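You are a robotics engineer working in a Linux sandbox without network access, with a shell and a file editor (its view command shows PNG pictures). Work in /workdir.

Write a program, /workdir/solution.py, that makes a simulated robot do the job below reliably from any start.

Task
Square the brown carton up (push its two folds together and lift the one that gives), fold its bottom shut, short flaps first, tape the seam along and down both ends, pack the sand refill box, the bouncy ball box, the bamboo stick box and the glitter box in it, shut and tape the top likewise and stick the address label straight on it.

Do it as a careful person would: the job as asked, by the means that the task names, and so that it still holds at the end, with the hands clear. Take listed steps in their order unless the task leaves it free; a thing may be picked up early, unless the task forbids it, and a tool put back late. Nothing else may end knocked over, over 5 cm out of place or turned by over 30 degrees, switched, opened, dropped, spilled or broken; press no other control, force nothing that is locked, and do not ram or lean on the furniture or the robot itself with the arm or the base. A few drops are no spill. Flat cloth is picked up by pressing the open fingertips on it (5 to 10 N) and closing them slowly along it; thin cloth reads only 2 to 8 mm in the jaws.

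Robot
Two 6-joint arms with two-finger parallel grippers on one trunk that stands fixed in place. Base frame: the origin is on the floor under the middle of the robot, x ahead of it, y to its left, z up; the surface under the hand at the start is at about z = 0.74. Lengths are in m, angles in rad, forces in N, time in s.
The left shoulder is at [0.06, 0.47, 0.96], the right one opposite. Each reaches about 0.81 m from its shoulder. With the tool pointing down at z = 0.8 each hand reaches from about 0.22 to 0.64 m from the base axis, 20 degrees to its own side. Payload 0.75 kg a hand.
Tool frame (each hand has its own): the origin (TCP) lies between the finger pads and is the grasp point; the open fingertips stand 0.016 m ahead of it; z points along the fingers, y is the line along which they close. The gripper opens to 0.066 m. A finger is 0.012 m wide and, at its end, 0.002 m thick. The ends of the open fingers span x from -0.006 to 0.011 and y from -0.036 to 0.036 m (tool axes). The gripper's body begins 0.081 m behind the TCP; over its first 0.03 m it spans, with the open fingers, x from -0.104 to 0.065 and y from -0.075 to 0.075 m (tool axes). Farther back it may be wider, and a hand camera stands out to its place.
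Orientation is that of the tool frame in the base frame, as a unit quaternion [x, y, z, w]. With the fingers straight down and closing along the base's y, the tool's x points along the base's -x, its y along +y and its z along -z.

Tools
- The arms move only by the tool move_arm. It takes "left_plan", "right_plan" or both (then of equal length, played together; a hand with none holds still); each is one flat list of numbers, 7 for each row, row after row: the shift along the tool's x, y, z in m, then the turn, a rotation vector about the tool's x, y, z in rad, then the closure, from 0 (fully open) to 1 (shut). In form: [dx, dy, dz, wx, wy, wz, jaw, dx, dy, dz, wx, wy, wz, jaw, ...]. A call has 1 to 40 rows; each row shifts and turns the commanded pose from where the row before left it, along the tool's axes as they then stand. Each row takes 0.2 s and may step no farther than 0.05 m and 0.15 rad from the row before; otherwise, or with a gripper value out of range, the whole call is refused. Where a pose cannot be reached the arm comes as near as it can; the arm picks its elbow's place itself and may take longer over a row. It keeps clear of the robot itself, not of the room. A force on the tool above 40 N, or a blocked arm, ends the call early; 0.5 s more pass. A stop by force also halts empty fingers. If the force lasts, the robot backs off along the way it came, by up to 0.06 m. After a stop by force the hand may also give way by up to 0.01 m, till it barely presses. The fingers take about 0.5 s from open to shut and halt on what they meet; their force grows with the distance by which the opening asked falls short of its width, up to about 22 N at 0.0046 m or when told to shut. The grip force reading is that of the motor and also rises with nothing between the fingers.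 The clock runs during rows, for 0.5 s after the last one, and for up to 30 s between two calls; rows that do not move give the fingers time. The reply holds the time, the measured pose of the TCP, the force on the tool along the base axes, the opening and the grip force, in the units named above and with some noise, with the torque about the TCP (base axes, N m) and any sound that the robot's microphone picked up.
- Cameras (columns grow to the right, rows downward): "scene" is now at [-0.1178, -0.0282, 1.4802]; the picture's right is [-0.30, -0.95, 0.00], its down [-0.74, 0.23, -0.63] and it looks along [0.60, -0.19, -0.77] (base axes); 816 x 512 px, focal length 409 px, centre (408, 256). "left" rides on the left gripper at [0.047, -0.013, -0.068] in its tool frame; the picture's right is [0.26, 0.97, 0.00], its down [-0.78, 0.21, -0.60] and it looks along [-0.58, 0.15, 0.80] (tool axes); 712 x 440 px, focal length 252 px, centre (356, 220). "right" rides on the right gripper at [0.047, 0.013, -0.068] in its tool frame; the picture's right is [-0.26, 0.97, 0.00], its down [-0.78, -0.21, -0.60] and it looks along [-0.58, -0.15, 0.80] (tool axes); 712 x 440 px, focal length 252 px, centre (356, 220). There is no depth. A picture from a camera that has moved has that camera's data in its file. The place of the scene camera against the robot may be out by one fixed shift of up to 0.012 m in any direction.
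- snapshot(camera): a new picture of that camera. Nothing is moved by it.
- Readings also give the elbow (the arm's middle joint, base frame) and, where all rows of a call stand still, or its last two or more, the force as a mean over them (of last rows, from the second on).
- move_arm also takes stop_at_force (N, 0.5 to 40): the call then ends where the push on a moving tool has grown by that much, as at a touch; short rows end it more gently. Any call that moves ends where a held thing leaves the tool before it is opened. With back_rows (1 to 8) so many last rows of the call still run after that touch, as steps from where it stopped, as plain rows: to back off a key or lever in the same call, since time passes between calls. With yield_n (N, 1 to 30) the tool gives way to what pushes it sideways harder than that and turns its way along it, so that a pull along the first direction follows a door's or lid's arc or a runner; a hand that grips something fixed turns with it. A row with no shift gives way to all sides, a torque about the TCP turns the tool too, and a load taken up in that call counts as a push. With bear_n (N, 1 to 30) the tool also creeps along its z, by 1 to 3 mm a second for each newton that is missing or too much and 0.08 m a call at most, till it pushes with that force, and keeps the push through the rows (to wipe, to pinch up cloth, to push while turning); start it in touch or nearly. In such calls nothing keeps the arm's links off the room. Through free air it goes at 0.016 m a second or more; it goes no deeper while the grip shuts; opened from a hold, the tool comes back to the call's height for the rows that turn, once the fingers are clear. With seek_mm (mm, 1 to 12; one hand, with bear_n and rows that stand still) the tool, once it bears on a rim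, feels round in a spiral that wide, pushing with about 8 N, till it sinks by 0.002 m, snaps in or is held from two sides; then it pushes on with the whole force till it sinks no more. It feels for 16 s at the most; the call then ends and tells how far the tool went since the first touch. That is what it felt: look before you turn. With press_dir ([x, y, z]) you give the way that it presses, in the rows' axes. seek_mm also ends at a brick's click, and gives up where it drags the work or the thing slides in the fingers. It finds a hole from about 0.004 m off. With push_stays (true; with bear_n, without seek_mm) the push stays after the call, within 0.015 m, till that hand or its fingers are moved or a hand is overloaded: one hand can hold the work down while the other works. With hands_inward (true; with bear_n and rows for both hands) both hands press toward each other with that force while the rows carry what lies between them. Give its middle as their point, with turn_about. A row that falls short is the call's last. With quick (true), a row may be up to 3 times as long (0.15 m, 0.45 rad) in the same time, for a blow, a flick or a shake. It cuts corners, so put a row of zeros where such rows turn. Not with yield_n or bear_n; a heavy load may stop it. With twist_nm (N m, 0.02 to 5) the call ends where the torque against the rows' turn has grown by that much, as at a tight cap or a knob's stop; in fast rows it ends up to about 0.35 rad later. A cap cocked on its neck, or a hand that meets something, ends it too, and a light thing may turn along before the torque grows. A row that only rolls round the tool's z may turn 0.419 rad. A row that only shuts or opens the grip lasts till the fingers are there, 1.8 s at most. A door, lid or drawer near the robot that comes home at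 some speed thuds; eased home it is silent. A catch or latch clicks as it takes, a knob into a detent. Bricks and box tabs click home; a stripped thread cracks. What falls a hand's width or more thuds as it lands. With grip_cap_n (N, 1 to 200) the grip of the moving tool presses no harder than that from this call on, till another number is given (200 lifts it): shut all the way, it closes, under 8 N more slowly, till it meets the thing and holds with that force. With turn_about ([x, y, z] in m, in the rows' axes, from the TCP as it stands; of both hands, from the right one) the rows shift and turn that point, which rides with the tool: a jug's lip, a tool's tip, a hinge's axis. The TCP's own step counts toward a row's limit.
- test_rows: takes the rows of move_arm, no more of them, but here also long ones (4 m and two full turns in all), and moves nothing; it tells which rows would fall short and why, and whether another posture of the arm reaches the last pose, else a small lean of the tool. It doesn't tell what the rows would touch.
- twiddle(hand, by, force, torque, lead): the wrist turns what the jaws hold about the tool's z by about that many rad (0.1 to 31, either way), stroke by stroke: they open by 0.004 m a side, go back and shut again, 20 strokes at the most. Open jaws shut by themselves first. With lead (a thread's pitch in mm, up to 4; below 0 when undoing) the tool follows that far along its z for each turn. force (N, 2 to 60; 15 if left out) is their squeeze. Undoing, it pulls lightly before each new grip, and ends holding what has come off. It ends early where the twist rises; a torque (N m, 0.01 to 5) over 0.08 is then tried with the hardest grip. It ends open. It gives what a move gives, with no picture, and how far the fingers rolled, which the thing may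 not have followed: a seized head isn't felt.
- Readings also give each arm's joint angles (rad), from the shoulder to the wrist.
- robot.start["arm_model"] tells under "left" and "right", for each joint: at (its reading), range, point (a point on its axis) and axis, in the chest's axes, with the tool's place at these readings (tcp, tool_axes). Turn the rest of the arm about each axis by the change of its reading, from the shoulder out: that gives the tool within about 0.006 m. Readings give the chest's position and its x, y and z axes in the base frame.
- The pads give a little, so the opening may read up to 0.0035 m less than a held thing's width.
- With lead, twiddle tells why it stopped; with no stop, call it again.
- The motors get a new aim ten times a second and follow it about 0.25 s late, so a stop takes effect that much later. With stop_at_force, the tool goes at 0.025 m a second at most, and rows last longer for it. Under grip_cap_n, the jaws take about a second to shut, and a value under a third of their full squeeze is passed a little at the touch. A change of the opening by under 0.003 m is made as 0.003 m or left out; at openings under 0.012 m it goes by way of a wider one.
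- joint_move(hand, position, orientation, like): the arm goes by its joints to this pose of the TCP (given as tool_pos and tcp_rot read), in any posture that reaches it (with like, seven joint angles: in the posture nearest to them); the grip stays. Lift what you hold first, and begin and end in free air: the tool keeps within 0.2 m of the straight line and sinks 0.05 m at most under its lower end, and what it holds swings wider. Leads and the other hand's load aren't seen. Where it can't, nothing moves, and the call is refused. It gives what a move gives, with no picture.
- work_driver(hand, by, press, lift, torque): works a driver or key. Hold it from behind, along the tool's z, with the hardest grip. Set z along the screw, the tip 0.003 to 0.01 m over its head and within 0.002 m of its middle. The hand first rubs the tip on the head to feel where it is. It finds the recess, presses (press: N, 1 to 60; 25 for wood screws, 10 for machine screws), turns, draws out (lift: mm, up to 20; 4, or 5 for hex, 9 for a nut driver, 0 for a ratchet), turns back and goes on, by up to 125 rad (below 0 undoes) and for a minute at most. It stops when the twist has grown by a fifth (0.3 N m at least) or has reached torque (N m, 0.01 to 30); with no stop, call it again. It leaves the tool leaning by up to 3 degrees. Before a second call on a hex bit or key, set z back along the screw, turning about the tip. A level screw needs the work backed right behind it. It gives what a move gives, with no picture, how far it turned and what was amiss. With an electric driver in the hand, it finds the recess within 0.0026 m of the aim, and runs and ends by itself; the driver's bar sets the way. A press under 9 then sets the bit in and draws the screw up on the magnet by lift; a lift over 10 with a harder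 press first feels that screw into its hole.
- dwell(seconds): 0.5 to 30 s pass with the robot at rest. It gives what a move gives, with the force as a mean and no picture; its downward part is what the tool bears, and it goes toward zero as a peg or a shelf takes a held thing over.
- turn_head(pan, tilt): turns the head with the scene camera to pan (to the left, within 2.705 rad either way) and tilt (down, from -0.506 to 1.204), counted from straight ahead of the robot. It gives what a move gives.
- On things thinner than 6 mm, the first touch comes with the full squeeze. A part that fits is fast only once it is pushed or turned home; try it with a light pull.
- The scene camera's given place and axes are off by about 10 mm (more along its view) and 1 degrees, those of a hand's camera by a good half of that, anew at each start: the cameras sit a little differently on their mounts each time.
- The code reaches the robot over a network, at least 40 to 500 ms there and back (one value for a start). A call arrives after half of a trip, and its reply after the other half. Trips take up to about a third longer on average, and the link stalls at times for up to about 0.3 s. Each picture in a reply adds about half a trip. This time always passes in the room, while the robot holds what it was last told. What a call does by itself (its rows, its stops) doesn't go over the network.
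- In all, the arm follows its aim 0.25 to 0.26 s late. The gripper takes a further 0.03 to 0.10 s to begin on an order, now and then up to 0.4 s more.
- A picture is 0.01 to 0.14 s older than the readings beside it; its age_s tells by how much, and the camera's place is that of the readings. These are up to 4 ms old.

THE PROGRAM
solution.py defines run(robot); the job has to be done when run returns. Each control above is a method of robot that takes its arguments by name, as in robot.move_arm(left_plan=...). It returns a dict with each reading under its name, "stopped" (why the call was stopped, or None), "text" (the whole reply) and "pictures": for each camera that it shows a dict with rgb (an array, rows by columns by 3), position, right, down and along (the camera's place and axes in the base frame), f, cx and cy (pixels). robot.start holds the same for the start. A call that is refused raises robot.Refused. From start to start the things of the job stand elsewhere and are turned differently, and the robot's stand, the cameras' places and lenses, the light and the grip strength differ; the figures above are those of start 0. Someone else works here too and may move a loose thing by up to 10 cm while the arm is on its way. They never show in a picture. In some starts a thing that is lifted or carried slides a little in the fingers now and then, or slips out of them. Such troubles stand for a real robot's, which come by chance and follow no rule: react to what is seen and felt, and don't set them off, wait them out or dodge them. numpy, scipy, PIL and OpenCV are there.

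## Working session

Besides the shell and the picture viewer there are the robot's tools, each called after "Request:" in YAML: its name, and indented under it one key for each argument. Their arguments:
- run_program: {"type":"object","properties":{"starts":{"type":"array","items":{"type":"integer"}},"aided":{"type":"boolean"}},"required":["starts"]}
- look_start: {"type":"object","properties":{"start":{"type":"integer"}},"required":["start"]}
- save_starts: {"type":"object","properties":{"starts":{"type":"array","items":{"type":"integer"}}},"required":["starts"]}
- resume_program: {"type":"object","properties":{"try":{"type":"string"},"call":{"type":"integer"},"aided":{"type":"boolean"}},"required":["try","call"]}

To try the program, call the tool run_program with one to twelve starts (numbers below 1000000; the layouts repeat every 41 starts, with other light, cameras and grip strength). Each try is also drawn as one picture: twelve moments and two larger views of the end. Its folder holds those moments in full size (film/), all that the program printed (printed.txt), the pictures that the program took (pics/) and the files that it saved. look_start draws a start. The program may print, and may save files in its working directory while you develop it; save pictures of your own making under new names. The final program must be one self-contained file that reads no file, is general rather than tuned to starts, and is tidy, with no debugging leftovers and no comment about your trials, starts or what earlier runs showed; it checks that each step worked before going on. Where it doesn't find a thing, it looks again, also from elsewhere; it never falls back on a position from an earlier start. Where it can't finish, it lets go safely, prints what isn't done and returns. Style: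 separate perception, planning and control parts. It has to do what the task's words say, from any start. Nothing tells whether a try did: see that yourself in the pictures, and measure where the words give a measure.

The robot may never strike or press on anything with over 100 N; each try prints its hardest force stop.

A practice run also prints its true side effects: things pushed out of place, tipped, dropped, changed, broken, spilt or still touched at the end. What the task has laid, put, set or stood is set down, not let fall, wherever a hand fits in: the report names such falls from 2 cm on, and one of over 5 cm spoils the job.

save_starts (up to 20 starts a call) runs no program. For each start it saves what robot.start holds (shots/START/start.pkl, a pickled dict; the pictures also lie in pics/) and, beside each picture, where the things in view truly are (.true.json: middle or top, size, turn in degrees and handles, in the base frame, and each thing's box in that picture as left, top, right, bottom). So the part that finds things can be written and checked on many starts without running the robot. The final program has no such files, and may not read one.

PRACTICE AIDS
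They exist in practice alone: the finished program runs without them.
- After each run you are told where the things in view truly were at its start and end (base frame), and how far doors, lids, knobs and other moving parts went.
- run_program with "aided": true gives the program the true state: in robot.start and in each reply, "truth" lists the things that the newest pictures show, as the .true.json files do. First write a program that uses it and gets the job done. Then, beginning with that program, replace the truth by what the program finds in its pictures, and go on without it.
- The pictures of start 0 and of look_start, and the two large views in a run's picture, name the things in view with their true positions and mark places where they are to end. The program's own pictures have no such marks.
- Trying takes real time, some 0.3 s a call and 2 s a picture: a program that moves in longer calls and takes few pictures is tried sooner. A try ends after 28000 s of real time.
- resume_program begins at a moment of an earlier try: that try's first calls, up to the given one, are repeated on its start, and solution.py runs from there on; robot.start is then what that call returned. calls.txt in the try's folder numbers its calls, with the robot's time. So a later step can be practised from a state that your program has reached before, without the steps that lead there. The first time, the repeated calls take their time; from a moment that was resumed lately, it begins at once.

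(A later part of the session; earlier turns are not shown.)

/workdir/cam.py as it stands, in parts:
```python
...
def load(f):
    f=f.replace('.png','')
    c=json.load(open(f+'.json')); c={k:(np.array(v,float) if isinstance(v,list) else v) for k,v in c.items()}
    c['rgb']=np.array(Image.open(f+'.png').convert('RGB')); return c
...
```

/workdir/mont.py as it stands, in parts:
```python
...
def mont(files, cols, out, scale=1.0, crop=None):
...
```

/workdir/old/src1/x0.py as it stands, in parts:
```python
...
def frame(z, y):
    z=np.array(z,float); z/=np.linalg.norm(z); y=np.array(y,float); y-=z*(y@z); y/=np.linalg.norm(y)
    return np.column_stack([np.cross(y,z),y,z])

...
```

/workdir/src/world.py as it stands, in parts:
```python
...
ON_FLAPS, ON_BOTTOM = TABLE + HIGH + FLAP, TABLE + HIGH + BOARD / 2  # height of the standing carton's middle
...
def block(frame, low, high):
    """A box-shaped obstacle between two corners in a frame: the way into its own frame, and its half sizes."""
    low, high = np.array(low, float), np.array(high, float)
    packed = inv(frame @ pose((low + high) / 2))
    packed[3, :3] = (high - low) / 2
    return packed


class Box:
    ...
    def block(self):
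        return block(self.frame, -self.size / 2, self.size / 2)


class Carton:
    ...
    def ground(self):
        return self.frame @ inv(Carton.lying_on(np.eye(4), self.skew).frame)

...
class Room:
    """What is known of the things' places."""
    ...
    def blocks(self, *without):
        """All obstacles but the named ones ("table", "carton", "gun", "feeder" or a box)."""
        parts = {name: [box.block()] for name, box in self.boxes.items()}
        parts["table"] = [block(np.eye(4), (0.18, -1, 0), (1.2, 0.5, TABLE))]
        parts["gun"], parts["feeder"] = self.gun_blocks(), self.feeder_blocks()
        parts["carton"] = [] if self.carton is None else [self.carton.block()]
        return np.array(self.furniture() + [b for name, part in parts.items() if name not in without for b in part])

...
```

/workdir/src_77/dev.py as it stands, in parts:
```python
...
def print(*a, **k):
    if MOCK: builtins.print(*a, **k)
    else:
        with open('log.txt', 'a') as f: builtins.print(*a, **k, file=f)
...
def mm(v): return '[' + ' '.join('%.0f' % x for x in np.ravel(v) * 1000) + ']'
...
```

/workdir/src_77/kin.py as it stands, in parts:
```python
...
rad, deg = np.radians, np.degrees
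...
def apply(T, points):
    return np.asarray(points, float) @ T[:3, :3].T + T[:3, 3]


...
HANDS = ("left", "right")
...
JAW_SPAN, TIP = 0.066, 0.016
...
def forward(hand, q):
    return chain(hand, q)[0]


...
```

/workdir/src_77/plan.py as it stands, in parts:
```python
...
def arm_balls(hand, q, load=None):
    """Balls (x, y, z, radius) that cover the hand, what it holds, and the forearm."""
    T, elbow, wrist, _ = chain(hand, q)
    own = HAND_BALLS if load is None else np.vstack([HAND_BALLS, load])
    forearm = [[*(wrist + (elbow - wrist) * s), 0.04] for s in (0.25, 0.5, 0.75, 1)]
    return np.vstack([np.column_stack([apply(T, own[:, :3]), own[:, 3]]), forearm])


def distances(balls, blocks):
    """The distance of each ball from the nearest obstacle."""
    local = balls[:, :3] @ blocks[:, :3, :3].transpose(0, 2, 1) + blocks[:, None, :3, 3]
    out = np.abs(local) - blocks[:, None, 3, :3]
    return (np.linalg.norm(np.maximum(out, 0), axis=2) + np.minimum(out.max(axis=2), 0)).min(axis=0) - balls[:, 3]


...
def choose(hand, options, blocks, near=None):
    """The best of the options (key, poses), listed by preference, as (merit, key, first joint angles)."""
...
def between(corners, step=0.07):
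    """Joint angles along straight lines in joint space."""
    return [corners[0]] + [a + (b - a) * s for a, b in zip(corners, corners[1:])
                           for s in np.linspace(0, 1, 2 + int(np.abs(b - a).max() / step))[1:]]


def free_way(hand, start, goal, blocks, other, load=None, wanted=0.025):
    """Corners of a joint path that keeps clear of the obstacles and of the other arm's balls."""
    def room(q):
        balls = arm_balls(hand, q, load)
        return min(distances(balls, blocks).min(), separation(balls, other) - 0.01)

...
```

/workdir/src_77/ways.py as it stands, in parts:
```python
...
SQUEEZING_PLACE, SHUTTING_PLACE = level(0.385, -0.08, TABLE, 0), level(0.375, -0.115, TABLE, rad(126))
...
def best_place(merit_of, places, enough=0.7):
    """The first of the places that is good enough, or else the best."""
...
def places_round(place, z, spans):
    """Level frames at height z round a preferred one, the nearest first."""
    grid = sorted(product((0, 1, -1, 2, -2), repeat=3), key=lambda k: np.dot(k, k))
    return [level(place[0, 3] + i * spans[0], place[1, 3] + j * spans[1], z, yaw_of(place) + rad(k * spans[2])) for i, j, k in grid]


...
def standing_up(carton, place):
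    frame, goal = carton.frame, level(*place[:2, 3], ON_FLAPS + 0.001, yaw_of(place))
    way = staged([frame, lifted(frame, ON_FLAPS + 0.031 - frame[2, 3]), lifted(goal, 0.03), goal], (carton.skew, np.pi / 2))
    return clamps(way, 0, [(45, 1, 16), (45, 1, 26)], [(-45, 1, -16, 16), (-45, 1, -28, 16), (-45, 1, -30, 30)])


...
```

```bash
cd /workdir; ls runs/078_start15/pics | tail -32 | head -60 | tr '\n' ' '; cat mont.py; sed -n 120,233p src/dev.py
```

```text
200_scene.json 200_scene.png 201_scene.json 201_scene.png 202_scene.json 202_scene.png 203_scene.json 203_scene.png 209_scene.json 209_scene.png 210_scene.json 210_scene.png 211_scene.json 211_scene.png 212_scene.json 212_scene.png 213_scene.json 213_scene.png 214_scene.json 214_scene.png 220_scene.json 220_scene.png 221_scene.json 221_scene.png 222_scene.json 222_scene.png 223_scene.json 223_scene.png 224_scene.json 224_scene.png 225_scene.json 225_scene.png import sys
from PIL import Image
def mont(files, cols, out, scale=1.0, crop=None):
    ims=[Image.open(f).convert('RGB') for f in files]
    if crop: ims=[i.crop(crop) for i in ims]
    w=int(max(i.width for i in ims)*scale);h=int(max(i.height for i in ims)*scale)
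    rows=(len(ims)+cols-1)//cols
    M=Image.new('RGB',(w*cols,h*rows))
    for k,i in enumerate(ims):
        M.paste(i.resize((int(i.width*scale),int(i.height*scale)),Image.LANCZOS),((k%cols)*w,(k//cols)*h))
    M.save(out)
if __name__=='__main__':
    mont(sys.argv[4:],int(sys.argv[2]),sys.argv[1],float(sys.argv[3]))
        return s.room.boxes[name]
    def gun(s, camera='scene'):
        if not MOCK: s.snap(camera); s.room.gun = true_gun(s.seen['red tape gun'])
        return s.room.gun
    def feeder(s):
        if not MOCK: s.snap('left')
        return s.room.feeder
    def grip_on_gun(s, grip):
        if not MOCK:
            s.snap('right'); g = s.seen['red tape gun']; G = s.rig.pose('right') @ inv(GUN_GRIP)
            print('   gun in hand', mm(G[:3, :3].T @ (g['centre'] - apply(G, [0.0938, 0.0169, 0]))), mm(G[:3, :3].T @ (g['handles'][0] - G[:3, 3])))
        return grip
RealEyes = Eyes
def err(A, B, p=2 * np.pi): return mm((A - B)[:3, 3]) + '%.1f' % deg(wrap(yaw_of(A) - yaw_of(B), p))
class CheckedEyes(RealEyes):
    def view(s, camera, *a):
        v = RealEyes.view(s, camera, *a); t = s.robot.last.get('truth') or []
        s.now = {**getattr(s, 'now', {}), **{a['name']: a for a in t}}; s.cams = getattr(s, 'cams', '') + camera[0]; return v
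    def followed(s, name, views, models, find, least=0.4):
        s.sup = -1; m = RealEyes.followed(s, name, views, models, find, least); s.sup = m.support(views); return m
    def fresh(s): s.now, s.cams, s.t0 = {}, '', time.process_time()
    def head(s): return 't%.0f %s %.1fs sup%.2f' % (s.robot.t, s.cams, time.process_time() - s.t0, s.sup)
    def survey(s, sb):
        s.fresh(); RealEyes.survey(s, sb); r, T = s.room, s.now
        print('survey', s.cams, mm(s.calibration), mm([r.table_front, r.leaflet_front, r.table_left]), describe(r.carton))
        if T: print('  err', err(r.carton.ground(), true_carton(T.values()).ground()), *[err(A, f(T[k])) for k, A, f in (('red tape gun', r.gun, true_gun), ('address label', r.feeder, true_label)) if k in T], *[err(b.frame, true_box(T[k]).frame, np.pi) for k, b in r.boxes.items() if k in T])
    def shows(s, name, box):
        s.fresh(); r = RealEyes.shows(s, name, box); t = s.now.get(name)
        print('t%.0f' % s.robot.t, s.cams, name[:6], 'shows', r, t and mm(s.room.carton.frame[:3, :3].T @ (t['centre'] - box.frame[:3, 3])) + 'tilt %s' % t.get('tilt')); return r
    def label_in_hand(s, hold):
        s.fresh(); r = RealEyes.label_in_hand(s, hold); t = s.now.get('address label'); F = s.rig.pose('left') @ inv(hold)
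        print('t%.0f' % s.robot.t, 'label in hand', r and '%.1f' % r, 'true', t and '%.1f' % deg(wrap(yaw_of(true_label(t)) - yaw_of(F), np.pi)) + mm(apply(inv(F), t['centre'])) + ' tilt %s' % t.get('tilt')); return r
    def label_on(s, rim):
        s.fresh(); r = RealEyes.label_on(s, rim); t = s.now.get('address label')
        print('t%.0f' % s.robot.t, s.cams, 'label on', r is not None and err(r, np.eye(4), np.pi), 'true', t and err(inv(rim) @ true_label(t), np.eye(4), np.pi) + ' tilt %s' % t.get('tilt')); return r
    def carton(s, skews=(), flaps=(), others=(), least=0.4):
        s.fresh(); old = s.room.carton; c = None
        try: c = RealEyes.carton(s, skews, flaps, others, least)
        except Trouble:
            if not (s.now and CFG['rescue']): raise
        t = true_carton(s.now.values(), old.frame[2, 3] < ON_BOTTOM + 0.02 and old.frame[2, 2] > 0.5, old.skew, old.flaps) if s.now else None
        if t is None:
            if c is None: raise Trouble('lost')
            print(s.head(), 'carton', describe(c)); return c
        A, B = (k and (k.ground() if t.lies() else k.frame) for k in (c, t))
        bad = c is None or np.linalg.norm((A - B)[:2, 3]) > 0.014 or abs(wrap(yaw_of(A) - yaw_of(B))) > rad(5) or abs(c.skew - t.skew) > rad(7) or (len(flaps) and np.abs(c.flaps - t.flaps)[0, flaps].max() > 15)
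        print(s.head(), 'carton', describe(t), 'err', c and err(A, B) + ' th%.0f ' % deg(c.skew - t.skew) + nn(c.flaps[0] - t.flaps[0]), 'BAD' * bool(bad))
        if bad and CFG['rescue']:
            if t.frame[2, 2] > 0.95: t.frame = level(*t.frame[:2, 3], old.frame[2, 3], yaw_of(t.frame))
            elif abs(t.frame[2, 2]) < 0.1: t = Carton.lying_on(level(*t.ground()[:2, 3], TABLE, yaw_of(t.ground())), t.skew)
            s.room.carton = c = t
        return c
    def box(s, name):
        s.fresh(); old = s.room.boxes[name]; b = RealEyes.box(s, name)
        print(s.head(), name[:6], mm(b.frame[:3, 3]), 'moved', err(b.frame, old.frame), 'err', name in s.now and err(b.frame, true_box(s.now[name]).frame, np.pi)); return b
    def gun(s):
        s.fresh(); old = s.room.gun; g = RealEyes.gun(s); print(s.head(), 'gun moved', err(g, old), 'err', 'red tape gun' in s.now and err(g, true_gun(s.now['red tape gun']))); return g
    def feeder(s):
        s.fresh(); old = s.room.feeder; g = RealEyes.feeder(s); print(s.head(), 'label moved', err(g, old), 'err', 'address label' in s.now and err(g, true_label(s.now['address label']))); return g
    def grip_on_gun(s, grip):
        s.fresh(); new = RealEyes.grip_on_gun(s, grip); G = s.rig.pose('right') @ inv(new); g = s.now.get('red tape gun'); e = ''
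        if g:
            c, h = G[:3, :3].T @ (g['centre'] - apply(G, [0.0938, 0.0169, 0])), G[:3, :3].T @ (g['handles'][0] - G[:3, 3])
            e = 'true tilt %.1f (world %d) roller off %s' % (deg(np.arctan2(new[0, 2], -new[2, 2]) + (h[2] - c[2]) / 0.0938), g['tilt'], mm(h + (c - h) * vec(0, 2.5, 2.5)))
        print('t%.0f' % s.robot.t, 'gun in hand: tilt %.1f at' % deg(np.arctan2(new[0, 2], -new[2, 2])), mm(new[:3, 3]), 'o%.0f f%.0f' % (1000 * s.rig.opening('right'), s.rig.reading['right_grasp_force']), e)
        return new
_roll = Taping.roll
def _logged_roll(s, *keys, **k):
    r = _roll(s, *keys, **k)
    if not MOCK: print('t%.0f' % s.rig.robot.t, 'roll', mm(s.key[:2]), nn(s.key[2:]), 'at', mm(s.where()), 'sh%.0f' % (s.shift * 1000), 'defl', mm(s.rim[:3, :3].T @ (apply(s.rig.pose('right'), s.roller) - apply(s.rig.aim('right'), s.roller))), mm(s.rim[:3, :3].T @ (s.rig.pose('left') - s.rig.aim('left'))[:3, 3]), r)
    return r
Taping.roll = _logged_roll
_play = Rig.play
def _logged_play(s, *a, **k):
    r = _play(s, *a, **k)
    if s.verbose and not MOCK:
        extra = ''
        if s.verbose > 1:
            o = s.robot.snapshot(camera='scene'); c = true_carton(o['truth'], False, np.pi / 2); extra = describe(c) if c else ''
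            if s.robot.step == 15: extra = [(t['centre'], t['yaw'], t['tilt'], t['size']) for t in o['truth'] if t['name'] == 'address label']
        print('  t%.1f' % s.robot.t, hands(s), extra)
    return r
Rig.play, Rig.verbose = _logged_play, 0
_choose = choose
def run(robot):
    global Eyes
    watchdog(CFG['watch']); t0 = time.time()
    Eyes = TruthEyes if CFG['truth'] else CheckedEyes
    robot = Spy(robot); job = robot.job = Job(robot); todo = job.steps(); first = 0; saved = {}
    if CFG['resume'] and not MOCK:
        for run_name in CFG['resume']:
            D = pickle.load(open(f'/workdir/runs/{run_name}/states.pkl', 'rb'))
            miss = {i: abs(d['t'] - robot.t) + 100 * np.abs(d['q'] - joints_of(job.rig.reading, 'left')).max() for i, d in D.items()}
            first = min(miss, key=miss.get)
            if miss[first] < 3: break
        else: raise SystemError('no state')
        saved = {i: d for i, d in D.items() if i <= first}; d = pickle.loads(D[first]['state']); robot.n = D[first]['n'] + robot.n
        for h in HANDS: job.rig.arms[h].__dict__.update(d['arms'][h])
        job.room.__dict__.update(d['room']); job.__dict__.update(d['job']); job.eyes.__dict__.update(d['eyes'])
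    for i, (name, step) in enumerate(todo):
        if i < first: continue
        keep = lambda o, *skip: {k: v for k, v in o.__dict__.items() if k not in ('robot', 'rig', 'room', 'eyes')}
        if not MOCK:
            saved[i] = dict(t=robot.t, n=robot.n, q=joints_of(job.rig.reading, 'left'), state=pickle.dumps(dict(arms={h: a.__dict__ for h, a in job.rig.arms.items()}, room=job.room.__dict__, job=keep(job), eyes=keep(job.eyes))))
            pickle.dump(saved, open('states.pkl', 'wb'))
        print('## %d %s: t%.0f call %d pics %d real %.0f' % (i, name, robot.t, robot.n, robot.pics, time.time() - t0))
        if CFG['stop'] is not None and i >= CFG['stop']: return
        robot.step = STEP[0] = i; job.rig.verbose = dict(CFG['verbose']).get(i, 0)
        def logged():
            try: step()
            except job.troubles as why:
                print('!! TROUBLE t%.0f' % robot.t, name, why, [f'{f.name}:{f.lineno}' for f in traceback.extract_tb(why.__traceback__)][2:]); raise
        if job.attempt(logged): return
    print('## done t%.0f call %d real %.0f' % (robot.t, robot.n, time.time() - t0))
```

```bash
cd /workdir; ls runs/078_start15/pics | grep -E "^14[3-6].*png"; python3 mont.py v/a.png 3 0.75 runs/078_start15/pics/14[3-6]*.png runs/078_start20/pics/14[3-6]*.png; grep -h -B1 "## 3" runs/07[3-8]_start*/log.txt | grep carton | grep -v "##" | sed 's/.*carton//' | cut -c1-100
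```

```text
143_left.png
144_right.png
 at[397 -96 814] yaw97 up0.00 th92 fl[-0 0 0 0] err [-3 3 -0]0.1 th-0 [0 -0 0 0] 
 at[391 -38 814] yaw83 up-0.00 th92 fl[0 0 0 0] err [3 1 -0]0.2 th-0 [0 0 0 0] 
 at[397 -80 814] yaw90 up0.00 th92 fl[-0 0 0 0] err [-2 3 -0]0.4 th-0 [0 -0 0 0] 
 at[392 -48 814] yaw82 up0.00 th92 fl[0 0 -0 0] err [3 3 -0]0.2 th0 [-0 0 0 -0] 
 at[388 -82 814] yaw89 up-0.00 th92 fl[-0 0 0 0] err [8 5 -0]0.4 th0 [0 0 0 0] 
 at[395 -72 814] yaw91 up0.00 th92 fl[-0 0 0 0] err [2 2 -0]-0.0 th-1 [0 -0 0 0] 
 at[396 -79 814] yaw90 up0.00 th92 fl[-0 0 -0 0] err [-3 2 -0]0.1 th-1 [0 -0 0 0] 
 at[396 -89 814] yaw81 up0.00 th92 fl[-0 0 0 0] err [0 0 -0]-0.0 th0 [0 -0 0 0] 
 at[403 -91 814] yaw89 up0.00 th92 fl[-0 0 0 0] err [-4 1 -0]-0.1 th0 [0 0 0 0] 
 at[394 -90 814] yaw90 up0.00 th92 fl[-0 0 -0 0] err [1 3 -0]-0.2 th-0 [0 -0 0 0] 
 at[328 -189 814] yaw89 up0.00 th92 fl[0 0 0 0] err [4 3 -0]0.2 th-0 [0 -0 0 0] 
 at[403 -85 814] yaw98 up0.00 th92 fl[-0 0 -0 0] err [-3 -1 -0]-0.7 th-1 [0 -0 0 0] 
 at[394 -77 814] yaw90 up0.00 th92 fl[0 0 -0 0] err [1 2 -0]-0.1 th-0 [0 -0 0 0] 
 at[392 -86 814] yaw91 up0.00 th92 fl[-0 0 0 0] err [-2 1 -0]-0.1 th1 [0 -0 0 0] 
 at[358 -111 814] yaw84 up-0.00 th92 fl[-0 0 0 0] err [6 4 -0]0.6 th-0 [0 0 0 0] 
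 at[367 -161 819] yaw94 up0.00 th104 fl[0 0 -0 0] err [7 4 -9]1.6 th3 [0 -0 0 0] 
 at[398 -67 814] yaw91 up0.00 th92 fl[-0 0 0 0] err [-2 -4 -0]-0.5 th1 [0 0 0 0] 
 at[400 -75 814] yaw90 up0.00 th92 fl[-0 0 -0 0] err [-1 -5 -0]-1.2 th0 [0 0 0 0] 
 at[414 -137 814] yaw92 up-0.00 th92 fl[-0 0 -0 0] err [-1 5 -0]0.1 th1 [0 0 0 0] 
 at[348 -199 814] yaw94 up0.00 th92 fl[-0 0 -0 0] err [5 1 -0]-0.8 th0 [0 -0 0 0] 
 at[381 -125 819] yaw94 up0.01 th103 fl[-0 1 -0 0] err [5 -1 -9]0.5 th4 [0 -1 0 0] 
 at[360 -87 814] yaw97 up0.00 th92 fl[-0 1 0 0] err [-2 -2 -0]-0.8 th-0 [0 -1 0 0] 
 at[391 -96 814] yaw88 up-0.00 th92 fl[-0 0 0 0] err [-2 -0 -0]-0.4 th-0 [0 0 0 0] 
 at[400 -125 814] yaw89 up0.00 th92 fl[-0 0 -0 0] err [1 3 -0]-0.0 th0 [0 -0 0 0] Traceback (most recent call last):
  File "/workdir/mont.py", line 13, in <module>
    mont(sys.argv[4:],int(sys.argv[2]),sys.argv[1],float(sys.argv[3]))
    ~~~~^^^^^^^^^^^^^^^^^^^^^^^^^^^^^^^^^^^^^^^^^^^^^^^^^^^^^^^^^^^^^^
  File "/workdir/mont.py", line 4, in mont
    ims=[Image.open(f).convert('RGB') for f in files]
         ~~~~~~~~~~^^^
    fp = builtins.open(filename, "rb")
FileNotFoundError: [Errno 2] No such file or directory: 'runs/078_start20/pics/14[3-6]*.png'
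```

View /workdir/v/a.png

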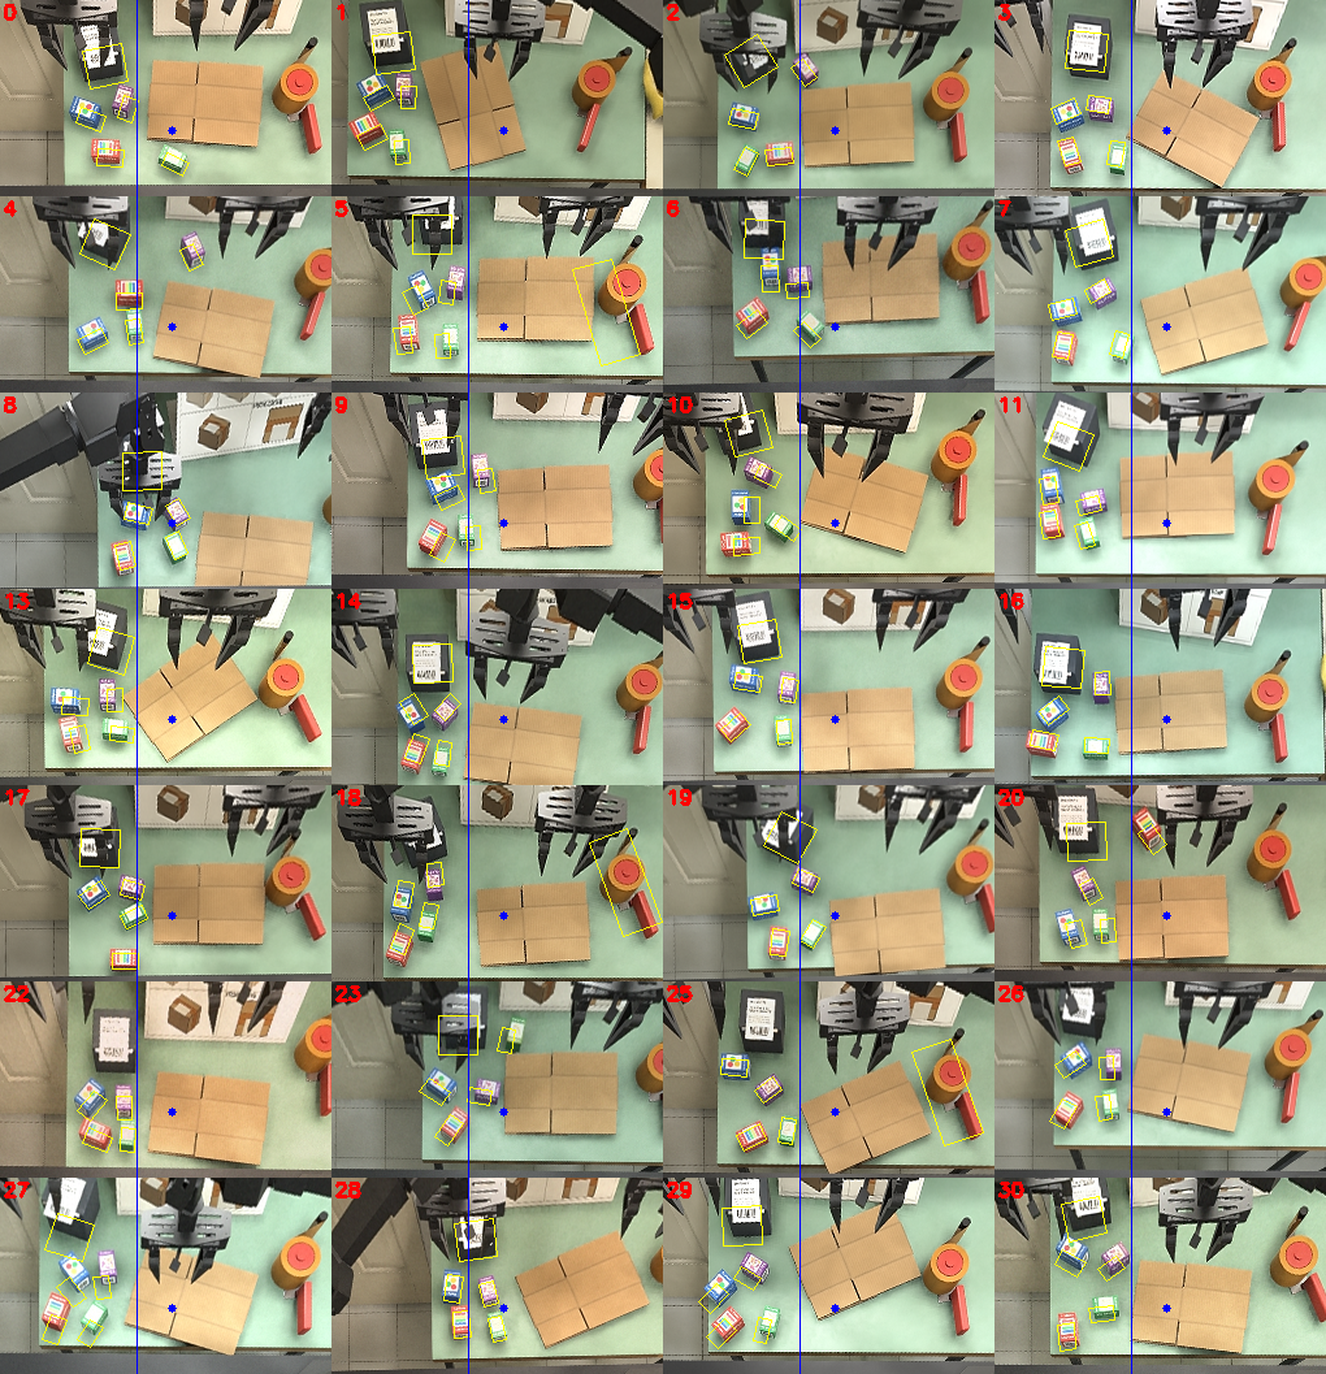

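```bash
cd /workdir; ls runs/078_start15/pics | grep png | tr '\n' ' ' | cut -c1-2500; echo; ls runs/078_start20/pics | grep png | tr '\n' ' '| cut -c1-2500
```

```text
000_left.png 000_right.png 000_scene.png 003_scene.png 006_left.png 008_left.png 011_left.png 014_left.png 016_left.png 019_left.png 024_right.png 027_right.png 030_right.png 033_right.png 036_right.png 038_right.png 041_scene.png 044_scene.png 045_left.png 064_scene.png 065_left.png 083_scene.png 084_left.png 102_scene.png 103_left.png 109_scene.png 110_left.png 112_scene.png 113_left.png 129_scene.png 130_left.png 131_right.png 142_scene.png 143_left.png 144_right.png 151_scene.png 152_left.png 153_right.png 155_scene.png 156_left.png 157_right.png 171_scene.png 172_left.png 173_right.png 186_scene.png 187_right.png 188_scene.png 189_scene.png 190_scene.png 191_scene.png 192_scene.png 198_scene.png 199_scene.png 200_scene.png 201_scene.png 202_scene.png 203_scene.png 209_scene.png 210_scene.png 211_scene.png 212_scene.png 213_scene.png 214_scene.png 220_scene.png 221_scene.png 222_scene.png 223_scene.png 224_scene.png 225_scene.png 

000_left.png 000_right.png 000_scene.png 003_scene.png 005_left.png 008_left.png 010_left.png 013_left.png 015_left.png 018_left.png 022_right.png 025_right.png 028_right.png 030_right.png 033_right.png 035_right.png 038_scene.png 041_scene.png 042_left.png 061_scene.png 062_left.png 080_scene.png 081_left.png 099_scene.png 100_right.png 106_scene.png 107_right.png 109_scene.png 110_right.png 127_scene.png 128_left.png 129_right.png 140_scene.png 141_left.png 142_right.png 149_scene.png 150_left.png 151_right.png 153_scene.png 154_left.png 155_right.png 168_scene.png 169_left.png 170_right.png 183_scene.png 184_scene.png 185_scene.png 186_scene.png 187_scene.png 188_scene.png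 194_scene.png 195_scene.png 196_scene.png 197_scene.png 198_scene.png 199_scene.png 205_scene.png 206_right.png 207_scene.png 208_scene.png 209_scene.png 210_scene.png 211_scene.png 217_scene.png 218_scene.png 219_scene.png 220_scene.png 221_scene.png 222_scene.png 
```

```bash
cd /workdir; python3 - <<'E'
from mont import mont
from PIL import Image
fs=[]
for n,k in ((15,171),(20,168)):
    im=Image.open(f'runs/078_start{n}/pics/{k}_scene.png').crop((250,40,620,290)).resize((712,481),Image.LANCZOS); im.save(f'v/s{n}.png')
    fs+=[f'v/s{n}.png',f'runs/078_start{n}/pics/{k+1}_left.png',f'runs/078_start{n}/pics/{k+2}_right.png']
mont(fs,3,'v/a.png',0.7)
E
```

```text
(no output)
```

View /workdir/v/a.png

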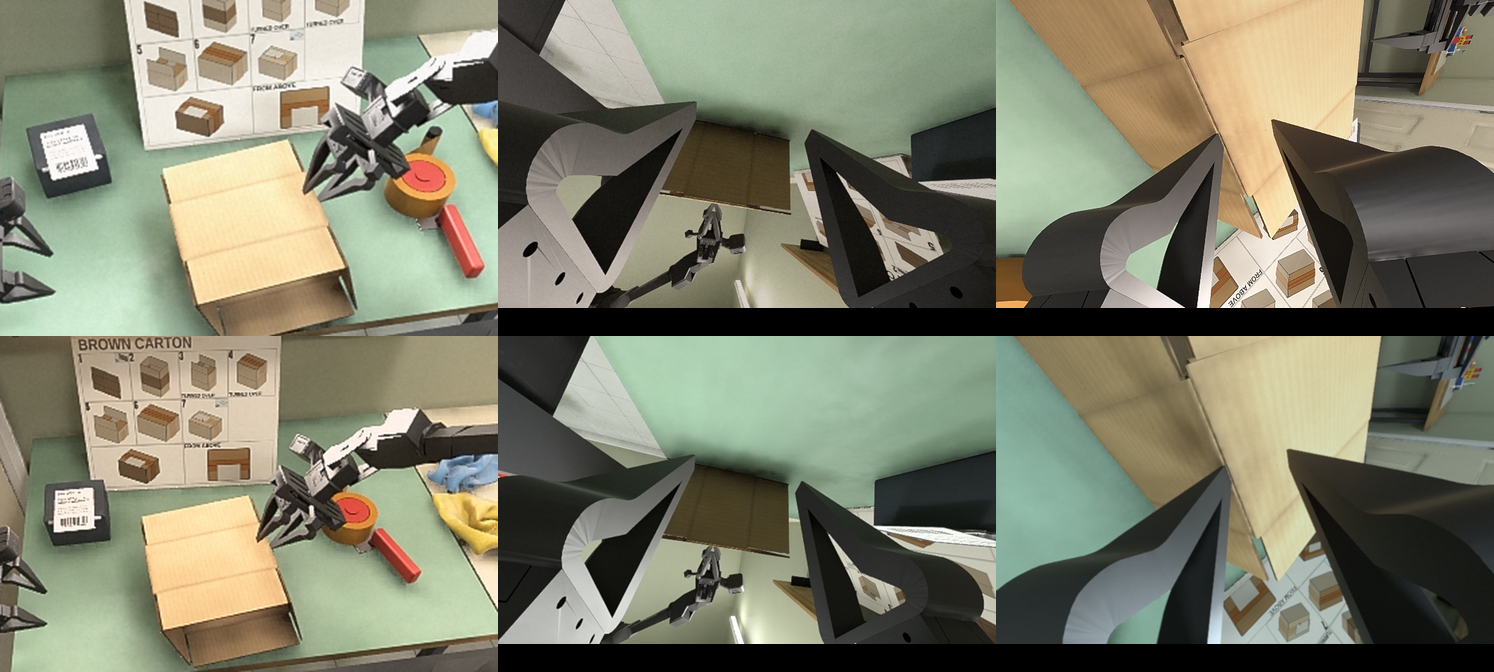

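```bash
cd /workdir; cat > t_.py <<'E'
import re,glob,numpy as np
for f in sorted(glob.glob('runs/07[3-8]_start*/log.txt')):
    L=open(f).read().split('## 3')[0].split('## 2')
    if len(L)<2: continue
    R=[list(map(int,m)) for m in re.findall(r'carton at\[(-?\d+) (-?\d+) (-?\d+)\] yaw(-?\d+) \S+ th(\d+)',L[1])]
    g=[(r[1]+70*np.cos(np.radians(r[4])),r[4],r[0]) for r in R]
    print(f[5:16], ' '.join('%.0f/%d'%k[:2] for k in g[-3:]), 'slid %.0f'%(g[-1][0]-g[-2][0]), 'x',g[-1][2])
E
python3 t_.py; cat > t_.py <<'E'
from u2 import *
for n in (15,20):
    D=pickle.load(open(f'runs/078_start{n}/states.pkl','rb')); d=pickle.loads(D[3]['state']); room=Room(); room.__dict__.update(d['room'])
    c=room.carton; print(n,mm(c.frame[:3,3]),deg(c.skew),mm(c.ground()[:3,3]))
    place=best_place(partial(shutting_merit,room),places_round(SHUTTING_PLACE,ON_FLAPS,(0.012,0.02,4)),0.6)[1]
    O=standing_up(c,place); now={h:d['arms'][h]['aim'] for h in HANDS}; goals={}
    for h in HANDS:
        m,k,q=choose(h,O[h],room.blocks('carton','table'),now[h]); goals[h]=q; print(h,m,[o[0] for o in O[h]].index(k),now[h],q)
    w=free_way('right',now['right'],goals['right'],room.blocks(),arm_balls('left',goals['left']))
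    print(np.array(w))
    for q in between(w,0.2):
        b=arm_balls('right',q); dist=distances(b,np.array([c.block()])); print(q, mm(apply(forward('right',q),(0,0,TIP))), mm(dist.min()), dist.argmin(), mm(distances(b,room.blocks('carton')).min()))
E
timeout 100 python3 t_.py
```

```text
073_start0/ -75/25 -75/25 -98/92 slid -24 x 397
073_start1/ -9/26 -9/26 -40/92 slid -31 x 391
073_start10 -69/26 -69/26 -82/92 slid -13 x 397
073_start11 -43/27 -43/27 -50/92 slid -8 x 392
073_start2/ -74/26 -74/26 -84/92 slid -10 x 388
073_start3/ -67/25 -67/25 -74/92 slid -8 x 395
073_start4/ -71/26 -71/26 -81/92 slid -10 x 396
073_start5/ -70/27 -70/27 -91/92 slid -22 x 396
073_start6/ -76/26 -76/26 -93/92 slid -17 x 403
073_start7/ -73/26 -73/26 -92/92 slid -19 x 394
073_start8/ -184/26 -184/26 -191/92 slid -7 x 328
073_start9/ -77/26 -77/26 -87/92 slid -10 x 403
078_start12 -66/25 -66/25 -79/92 slid -14 x 394
078_start13 -70/26 -70/26 -88/92 slid -18 x 392
078_start14 -92/26 -92/26 -113/92 slid -21 x 358
078_start15 -99/27 -99/27 -178/104 slid -79 x 367
078_start16 -41/26 -41/26 -69/92 slid -28 x 398
078_start17 -70/26 -70/26 -77/92 slid -7 x 400
078_start18 -119/25 -119/25 -139/92 slid -21 x 414
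078_start19 -188/25 -188/25 -201/92 slid -14 x 348
078_start20 -61/26 -61/26 -141/103 slid -80 x 381
078_start22 -70/26 -70/26 -89/92 slid -19 x 360
078_start23 -75/26 -75/26 -98/92 slid -23 x 391
078_start28 -85/26 -85/26 -127/92 slid -42 x 400
15 [373 -160 811] 106.81405841562261 [375 -180 740]
left 0.2091909940514595 1 [-0.552  0.382  2.126 -1.326  0.609  2.11 ] [-0.946  0.923  1.913  0.225 -1.236  0.677]
right 1.0 0 [ 0.319  0.123  2.083  0.879  0.932 -0.268] [-0.015  0.61   1.947  1.033  1.341 -1.707]
[[ 0.319  0.123  2.083  0.879  0.932 -0.268]
 [ 0.319  0.019  1.986  0.783  1.067 -0.092]
 [ 0.152  0.148  1.942  0.887  1.306 -0.737]
 [-0.015  0.278  1.898  0.991  1.545 -1.381]
 [-0.015  0.61   1.947  1.033  1.341 -1.707]]
[ 0.319  0.123  2.083  0.879  0.932 -0.268] [375 -226 907] [4] 3 [145]
[ 0.319  0.019  1.986  0.783  1.067 -0.092] [375 -226 967] [64] 3 [205]
[ 0.277  0.052  1.975  0.809  1.127 -0.253] [376 -234 963] [59] 3 [200]
[ 0.235  0.084  1.964  0.835  1.187 -0.414] [377 -242 960] [55] 3 [194]
[ 0.193  0.116  1.953  0.861  1.247 -0.575] [378 -250 958] [52] 3 [186]
[ 0.152  0.148  1.942  0.887  1.306 -0.737] [379 -258 957] [50] 3 [177]
[ 0.11   0.181  1.931  0.913  1.366 -0.898] [380 -266 957] [50] 3 [170]
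[ 0.068  0.213  1.92   0.939  1.426 -1.059] [382 -275 957] [51] 3 [164]
[ 0.026  0.245  1.909  0.965  1.485 -1.22 ] [384 -285 959] [55] 3 [160]
[-0.015  0.278  1.898  0.991  1.545 -1.381] [386 -295 961] [60] 3 [156]
[-0.015  0.444  1.923  1.012  1.443 -1.544] [393 -294 892] [16] 6 [88]
[-0.015  0.61   1.947  1.033  1.341 -1.707] [386 -295 821] [5] 0 [21]
20 [385 -126 810] 107.6289602607673 [387 -147 740]
left 0.02445995345995433 1 [-0.451  0.369  2.153 -1.279  0.666  2.159] [-0.84   0.921  1.967  0.357 -1.309  0.652]
right 1.0 0 [ 0.402  0.172  2.014  0.883  0.889 -0.189] [ 0.07   0.611  1.928  1.104  1.285 -1.655]
[[ 0.402  0.172  2.014  0.883  0.889 -0.189]
 [ 0.402  0.073  1.918  0.781  1.02  -0.013]
 [ 0.236  0.179  1.897  0.909  1.245 -0.665]
 [ 0.07   0.285  1.875  1.038  1.469 -1.316]
 [ 0.07   0.611  1.928  1.104  1.285 -1.655]]
[ 0.402  0.172  2.014  0.883  0.889 -0.189] [382 -193 907] [5] 3 [145]
[ 0.402  0.073  1.918  0.781  1.02  -0.013] [382 -193 967] [65] 3 [205]
[ 0.36   0.099  1.913  0.813  1.076 -0.176] [383 -201 963] [59] 3 [200]
[ 0.319  0.126  1.908  0.845  1.132 -0.339] [384 -209 959] [55] 3 [196]
[ 0.277  0.152  1.902  0.877  1.188 -0.502] [385 -218 957] [52] 3 [193]
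[ 0.236  0.179  1.897  0.909  1.245 -0.665] [386 -226 956] [51] 3 [187]
[ 0.194  0.205  1.891  0.941  1.301 -0.828] [388 -234 956] [50] 3 [178]
[ 0.153  0.232  1.886  0.973  1.357 -0.991] [390 -243 957] [52] 3 [171]
[ 0.111  0.259  1.881  1.005  1.413 -1.153] [392 -252 959] [55] 3 [165]
[ 0.07   0.285  1.875  1.038  1.469 -1.316] [395 -261 961] [60] 3 [161]
[ 0.07   0.448  1.902  1.071  1.377 -1.486] [402 -260 892] [15] 6 [92]
[ 0.07   0.611  1.928  1.104  1.285 -1.655] [395 -261 821] [3] 0 [32]
```

```bash
cd /workdir; sed -n 330,493p src/ways.py; grep -h "gun in hand" runs/078_start*/log.txt | cut -c1-110 | head -40
```

```text
def push_near(rim, yaw, angle, x=0.05):
    """The right hand on the outside of the near long flap, by default opposite the left hand's pinch."""
    p = on_flap(EY, WIDE + BOARD / 2, 0, angle, 0.055 - 0.0001 * angle, 0.008) + x * EX
    return rim @ at(p, leaning((-0.8, 1, 0), 36, rot_z(rad(22 if yaw > 0 else -48)) @ -EY))


def spread_far(rim, angle):
    """The left hand on the upper edge of the far long flap."""
    return on_far_hinge(rim, angle) @ at((0.03, 0, 0.049), leaning(EX, 55, EX))


def spread_near(rim, angle):
    """The right hand's shut fingers on the inside of the near long flap."""
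    p = on_flap(EY, WIDE + BOARD / 2, 0, angle, 0.052, -0.005) + (-0.035, 0.00028 * max(0, -angle), 0)
    return rim @ at(p, leaning((-1, -0.7, 0), 38, EX))


def spreading_runs(rim, far_angle=0):
    far, own = partial(spread_far, rim), partial(spread_near, rim)
    return ([backed(far(far_angle), 0.07), far(far_angle), far(-53), backed(far(-25), 0.07)],
            [lifted(own(35), 0.06), own(35), own(-60)])


def hold_longs(rim, z, x=0.048, y=0.0):
    return rim @ at((x, y, z), leaning(EX, 66, EX))


def holding_run(rim):
    """The left hand's open fingertips from above the long flaps down onto them."""
    return [hold_longs(rim, 0.085, 0.06, -0.006), hold_longs(rim, 0.03, 0.055, -0.004), hold_longs(rim, 0.004)]


def hold_beside_seam(rim, z):
    toward = vec(0.5, -1, 0)
    return rim @ at((0.016, -0.054, z), leaning(toward, 52, -toward))


TAPE_FROM, TAPE_DOWN, CLIMB = -0.042, -0.047, -63  # where the strip begins and ends below the rim; the gun's pitch on the first wall
SECOND_TAPE_DOWN = -0.039  # the top's strip ends where the bottom's comes up the wall
ON_WALL, ON_TOP = WALL + ROLLER_RADIUS, BOARD / 2 + ROLLER_RADIUS
TAPE_KEYS = [(-0.15, -0.025, CLIMB), (-ON_WALL, TAPE_FROM, CLIMB), (-ON_WALL, 0, CLIMB), (-0.09, ON_TOP, 0), (0.02, ON_TOP, 10),
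             (0.095, ON_TOP, 22), (0.128, 0.012, 62), (ON_WALL, TAPE_DOWN, 62), (0.15, TAPE_DOWN, 40), (0.17, 0.08, 30)]


def gun_at(rim, x, z, pitch, y=0.0):
    """The gun's frame with its roller at (x, y, z) over the seam, tipped along the seam by `pitch`."""
    c, s = np.cos(rad(pitch)), np.sin(rad(pitch))
    ahead, side = -EZ * c - EX * s, EZ * s - EX * c
    return rim @ at((x, y, z), np.column_stack([ahead, side, cross(ahead, side)]), ROLLER)


def taping_run(rim, grip):
    return [gun_at(rim, *key) @ grip for key in TAPE_KEYS]


def gun_lifting(gun, yaw, roll, pitch):
    """The gun's frames as it is stood up on its roller, which keeps its weight from twisting it in the fingers."""
    pinch, frames = apply(gun, GUN_PINCH), []
    for s in np.linspace(0, 1, 8):
        T = at(pinch, gun[:3, :3] @ rot_z(rad(yaw)) @ rot_y(s * rad(pitch)) @ rot_x(s * rad(roll)), GUN_PINCH)
        lowest = min(apply(T, middle + (0, 0, TABLE - GUN_Z))[2] - radius * np.hypot(*T[2, :2])
                     for middle, radius in ((ROLLER, ROLLER_RADIUS), (ROLL, ROLL_RADIUS)))
        frames.append(lifted(T, gun[2, 3] - GUN_Z + TABLE - lowest))
    return frames + [lifted(frames[-1], 0.05)]


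GUN_LIFTS = [(yaw, *tip) for yaw in (0, 7, -7, 14, -14) for tip in ((50, 28), (35, 45), (-50, 28), (-35, 45))]


def over_gun(grip, by):
    return lifted(backed(grip, 0.35 * by), 0.73 * by)


def gun_options(gun, grip):
    """Options for the run from above the lying gun, onto it, and up with it."""
    def run(kind):
        poses = [frame @ grip for frame in gun_lifting(gun, *kind)]
        return [over_gun(poses[0], 0.045)] + poses

    return [(kind, run(kind)) for kind in GUN_LIFTS]


def standing_merit(room, place, runs):
    """How well the carton stands at a place, and the hands can make the runs (hand, poses) there."""
    blocks, corners = room.blocks("carton", "gun"), apply(place, CORNERS * (WALL, WIDE + BOARD, HIGH))
    merit = min(1.7 + room.inside_table(corners) / 0.03, clearance(corners, room.blocks("carton", "table")) / 0.02)
    for hand, poses in runs:
        if merit > 0:
            merit = min(merit, best_merit(hand, poses, blocks))
    return merit


def folding_merit(room, place):
    rim = lifted(place, HIGH)
    runs = [("left", [press_short(rim, 35), press_short(rim, 106)] + [pinch_far(rim, angle) for angle in (-25, 25, 68)])]
    return standing_merit(room, place, runs + [(hand, [push_short(rim, hand, a) for a in (-25, 60, 125)]) for hand in HANDS])


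def taping_merit(room, place):
    rim = lifted(place, HIGH)
    return standing_merit(room, place, [("left", [hold_beside_seam(rim, 0)]), ("left", holding_run(rim)),
                                        ("right", taping_run(rim, GUN_GRIP))])


def shutting_merit(room, place):
    merit = folding_merit(room, place)
    return merit if merit <= 0 else min(merit, 0.3 + taping_merit(room, place))


def spreading_merit(room, place):
    return standing_merit(room, place, list(zip(HANDS, spreading_runs(lifted(place, HIGH)))))


def packing_merit(room, place):
    merit = spreading_merit(room, place)
    if merit > 0:
        for hand, options in turning_over(room.carton, place).items():
            merit = min(merit, choose(hand, options, room.blocks("carton"))[0])
    return merit


def pinching(yaw, flip):
    """The tool that pinches the label, one finger over the other, in a frame at the fingertips with x along the label."""
    return at((0, 0, 0), rot_z(rad(yaw)) @ axes(EX, flip * EZ))


def peeling_run(feeder, yaw, pitch, flip):
    """From before the label's overhanging end, onto it, and away with it."""
    keys = ((-0.035, 0.012), (-0.015, 0), (PINCHED, 0), (-0.02, 0.015), (-0.07, 0.05), (-0.09, 0.11))
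    return [feeder @ pose((x - LABEL_HALF[0], 0, z), rot_y(rad(pitch))) @ pinching(yaw, flip) for x, z in keys]


def laying_run(rim, yaw, flip):
    """The hand that lays the label along the seam, its free end first."""
    keys = ((0.025, 0.12, 15), (0.025, 0.07, 15), (0.037, 0.04, 22), (0.045, 0.02, 30), (0.048, 0.01, 35))
    return [rim @ level(x, 0, z, np.pi) @ pose(R=rot_y(rad(pitch))) @ pinching(yaw, flip) for x, z, pitch in keys]


LABEL_PINCHES = list(product((0, -20, 20, -40, -55), (25, 32), (1, -1)))


def peeling_options(room, rim):
    blocks = room.blocks("carton")
    return [(kind, peeling_run(room.feeder, *kind)) for kind in LABEL_PINCHES
            if best_merit("left", laying_run(rim, kind[0], kind[2]), blocks) > 0.25]


def labelling_merit(room, place):
    merit = standing_merit(room, place, [("right", [dab(lifted(place, HIGH), x, 0) for x in (-0.09, 0.06)])])
    if merit > 0:
        blocks = np.vstack([room.blocks("carton", "feeder"), [Carton(place, flaps=np.full((2, 4), 90)).block()]])
        merit = min(merit, choose("left", peeling_options(room, lifted(place, HIGH)), blocks)[0])
    return merit


def dab(rim, x, z):
    return rim @ at((x, 0, z), leaning(-EX, 25, EX))


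def dabbing(rim, places, force=8):
    """Poses and forces that press the fingertips on one place of the seam after the other."""
    keys = ((0.013, 0), (0.006, 0), (0.002, 0.4), (0.002, 1), (0.002, 1), (0.006, 0), (0.013, 0))
    return [dab(rim, x, z) for x in places for z, _ in keys], [-share * force * EZ for _ in places for _, share in keys]
t377 gun in hand: tilt 38.8 at [51 -0 6] o22 f32 true tilt 39.1 (world 88) roller off [-4 2 -2]
t755 gun in hand: tilt 37.7 at [52 -0 5] o22 f32 true tilt 38.2 (world 88) roller off [-4 2 -2]
t868 gun in hand: tilt 38.4 at [49 -0 1] o22 f32 true tilt 39.0 (world 88) roller off [-4 0 -2]
t346 gun in hand: tilt 41.3 at [48 -0 1] o22 f22 true tilt 40.7 (world 90) roller off [-5 1 -1]
t716 gun in hand: tilt 39.7 at [49 -0 3] o22 f22 true tilt 39.9 (world 89) roller off [-5 4 -4]
t385 gun in hand: tilt 56.7 at [46 -0 5] o22 f22 true tilt 58.6 (world 97) roller off [-4 3 3]
t439 gun in hand: tilt 53.2 at [46 -0 1] o22 f22 true tilt 55.3 (world 96) roller off [-3 1 3]
t491 gun in hand: tilt 54.4 at [46 -1 3] o22 f22 true tilt 56.8 (world 96) roller off [-4 1 1]
t542 gun in hand: tilt 53.6 at [48 -0 1] o22 f22 true tilt 55.9 (world 96) roller off [-3 2 2]
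t389 gun in hand: tilt 37.0 at [48 -0 6] o22 f33 true tilt 37.9 (world 88) roller off [-1 -3 -8]
t801 gun in hand: tilt 37.3 at [49 -1 6] o22 f33 true tilt 38.1 (world 89) roller off [-1 -3 -7]
t339 gun in hand: tilt 37.7 at [48 0 7] o22 f33 true tilt 38.6 (world 89) roller off [1 1 -9]
t707 gun in hand: tilt 38.7 at [48 0 6] o22 f33 true tilt 38.9 (world 89) roller off [0 -0 -6]
t335 gun in hand: tilt 38.3 at [52 -0 3] o22 f29 true tilt 38.8 (world 88) roller off [-5 6 5]
t695 gun in hand: tilt 38.6 at [51 -0 4] o22 f29 true tilt 39.5 (world 89) roller off [-5 5 3]
t327 gun in hand: tilt 40.1 at [50 0 5] o22 f33 true tilt 38.7 (world 90) roller off [3 -0 2]
t682 gun in hand: tilt 39.5 at [48 0 6] o22 f33 true tilt 39.2 (world 90) roller off [2 -0 1]
t399 gun in hand: tilt 53.7 at [46 -0 1] o22 f26 true tilt 54.2 (world 95) roller off [-1 3 -11]
t452 gun in hand: tilt 54.7 at [47 -0 2] o22 f26 true tilt 55.4 (world 97) roller off [-1 4 -12]
t508 gun in hand: tilt 53.9 at [47 -0 1] o22 f26 true tilt 54.9 (world 97) roller off [-1 4 -12]
t561 gun in hand: tilt 54.7 at [47 -0 2] o22 f26 true tilt 55.5 (world 97) roller off [-0 1 -12]
t355 gun in hand: tilt 39.2 at [52 1 1] o22 f33 true tilt 37.8 (world 88) roller off [-2 5 -5]
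t726 gun in hand: tilt 39.1 at [50 0 2] o22 f33 true tilt 37.7 (world 89) roller off [-3 6 -5]
t348 gun in hand: tilt 55.4 at [49 0 3] o22 f33 true tilt 56.6 (world 97) roller off [-3 3 -2]
t395 gun in hand: tilt 37.4 at [52 1 7] o22 f33 true tilt 38.4 (world 89) roller off [-3 4 -2]
t746 gun in hand: tilt 37.5 at [51 0 6] o22 f33 true tilt 39.0 (world 89) roller off [-4 3 -4]
```

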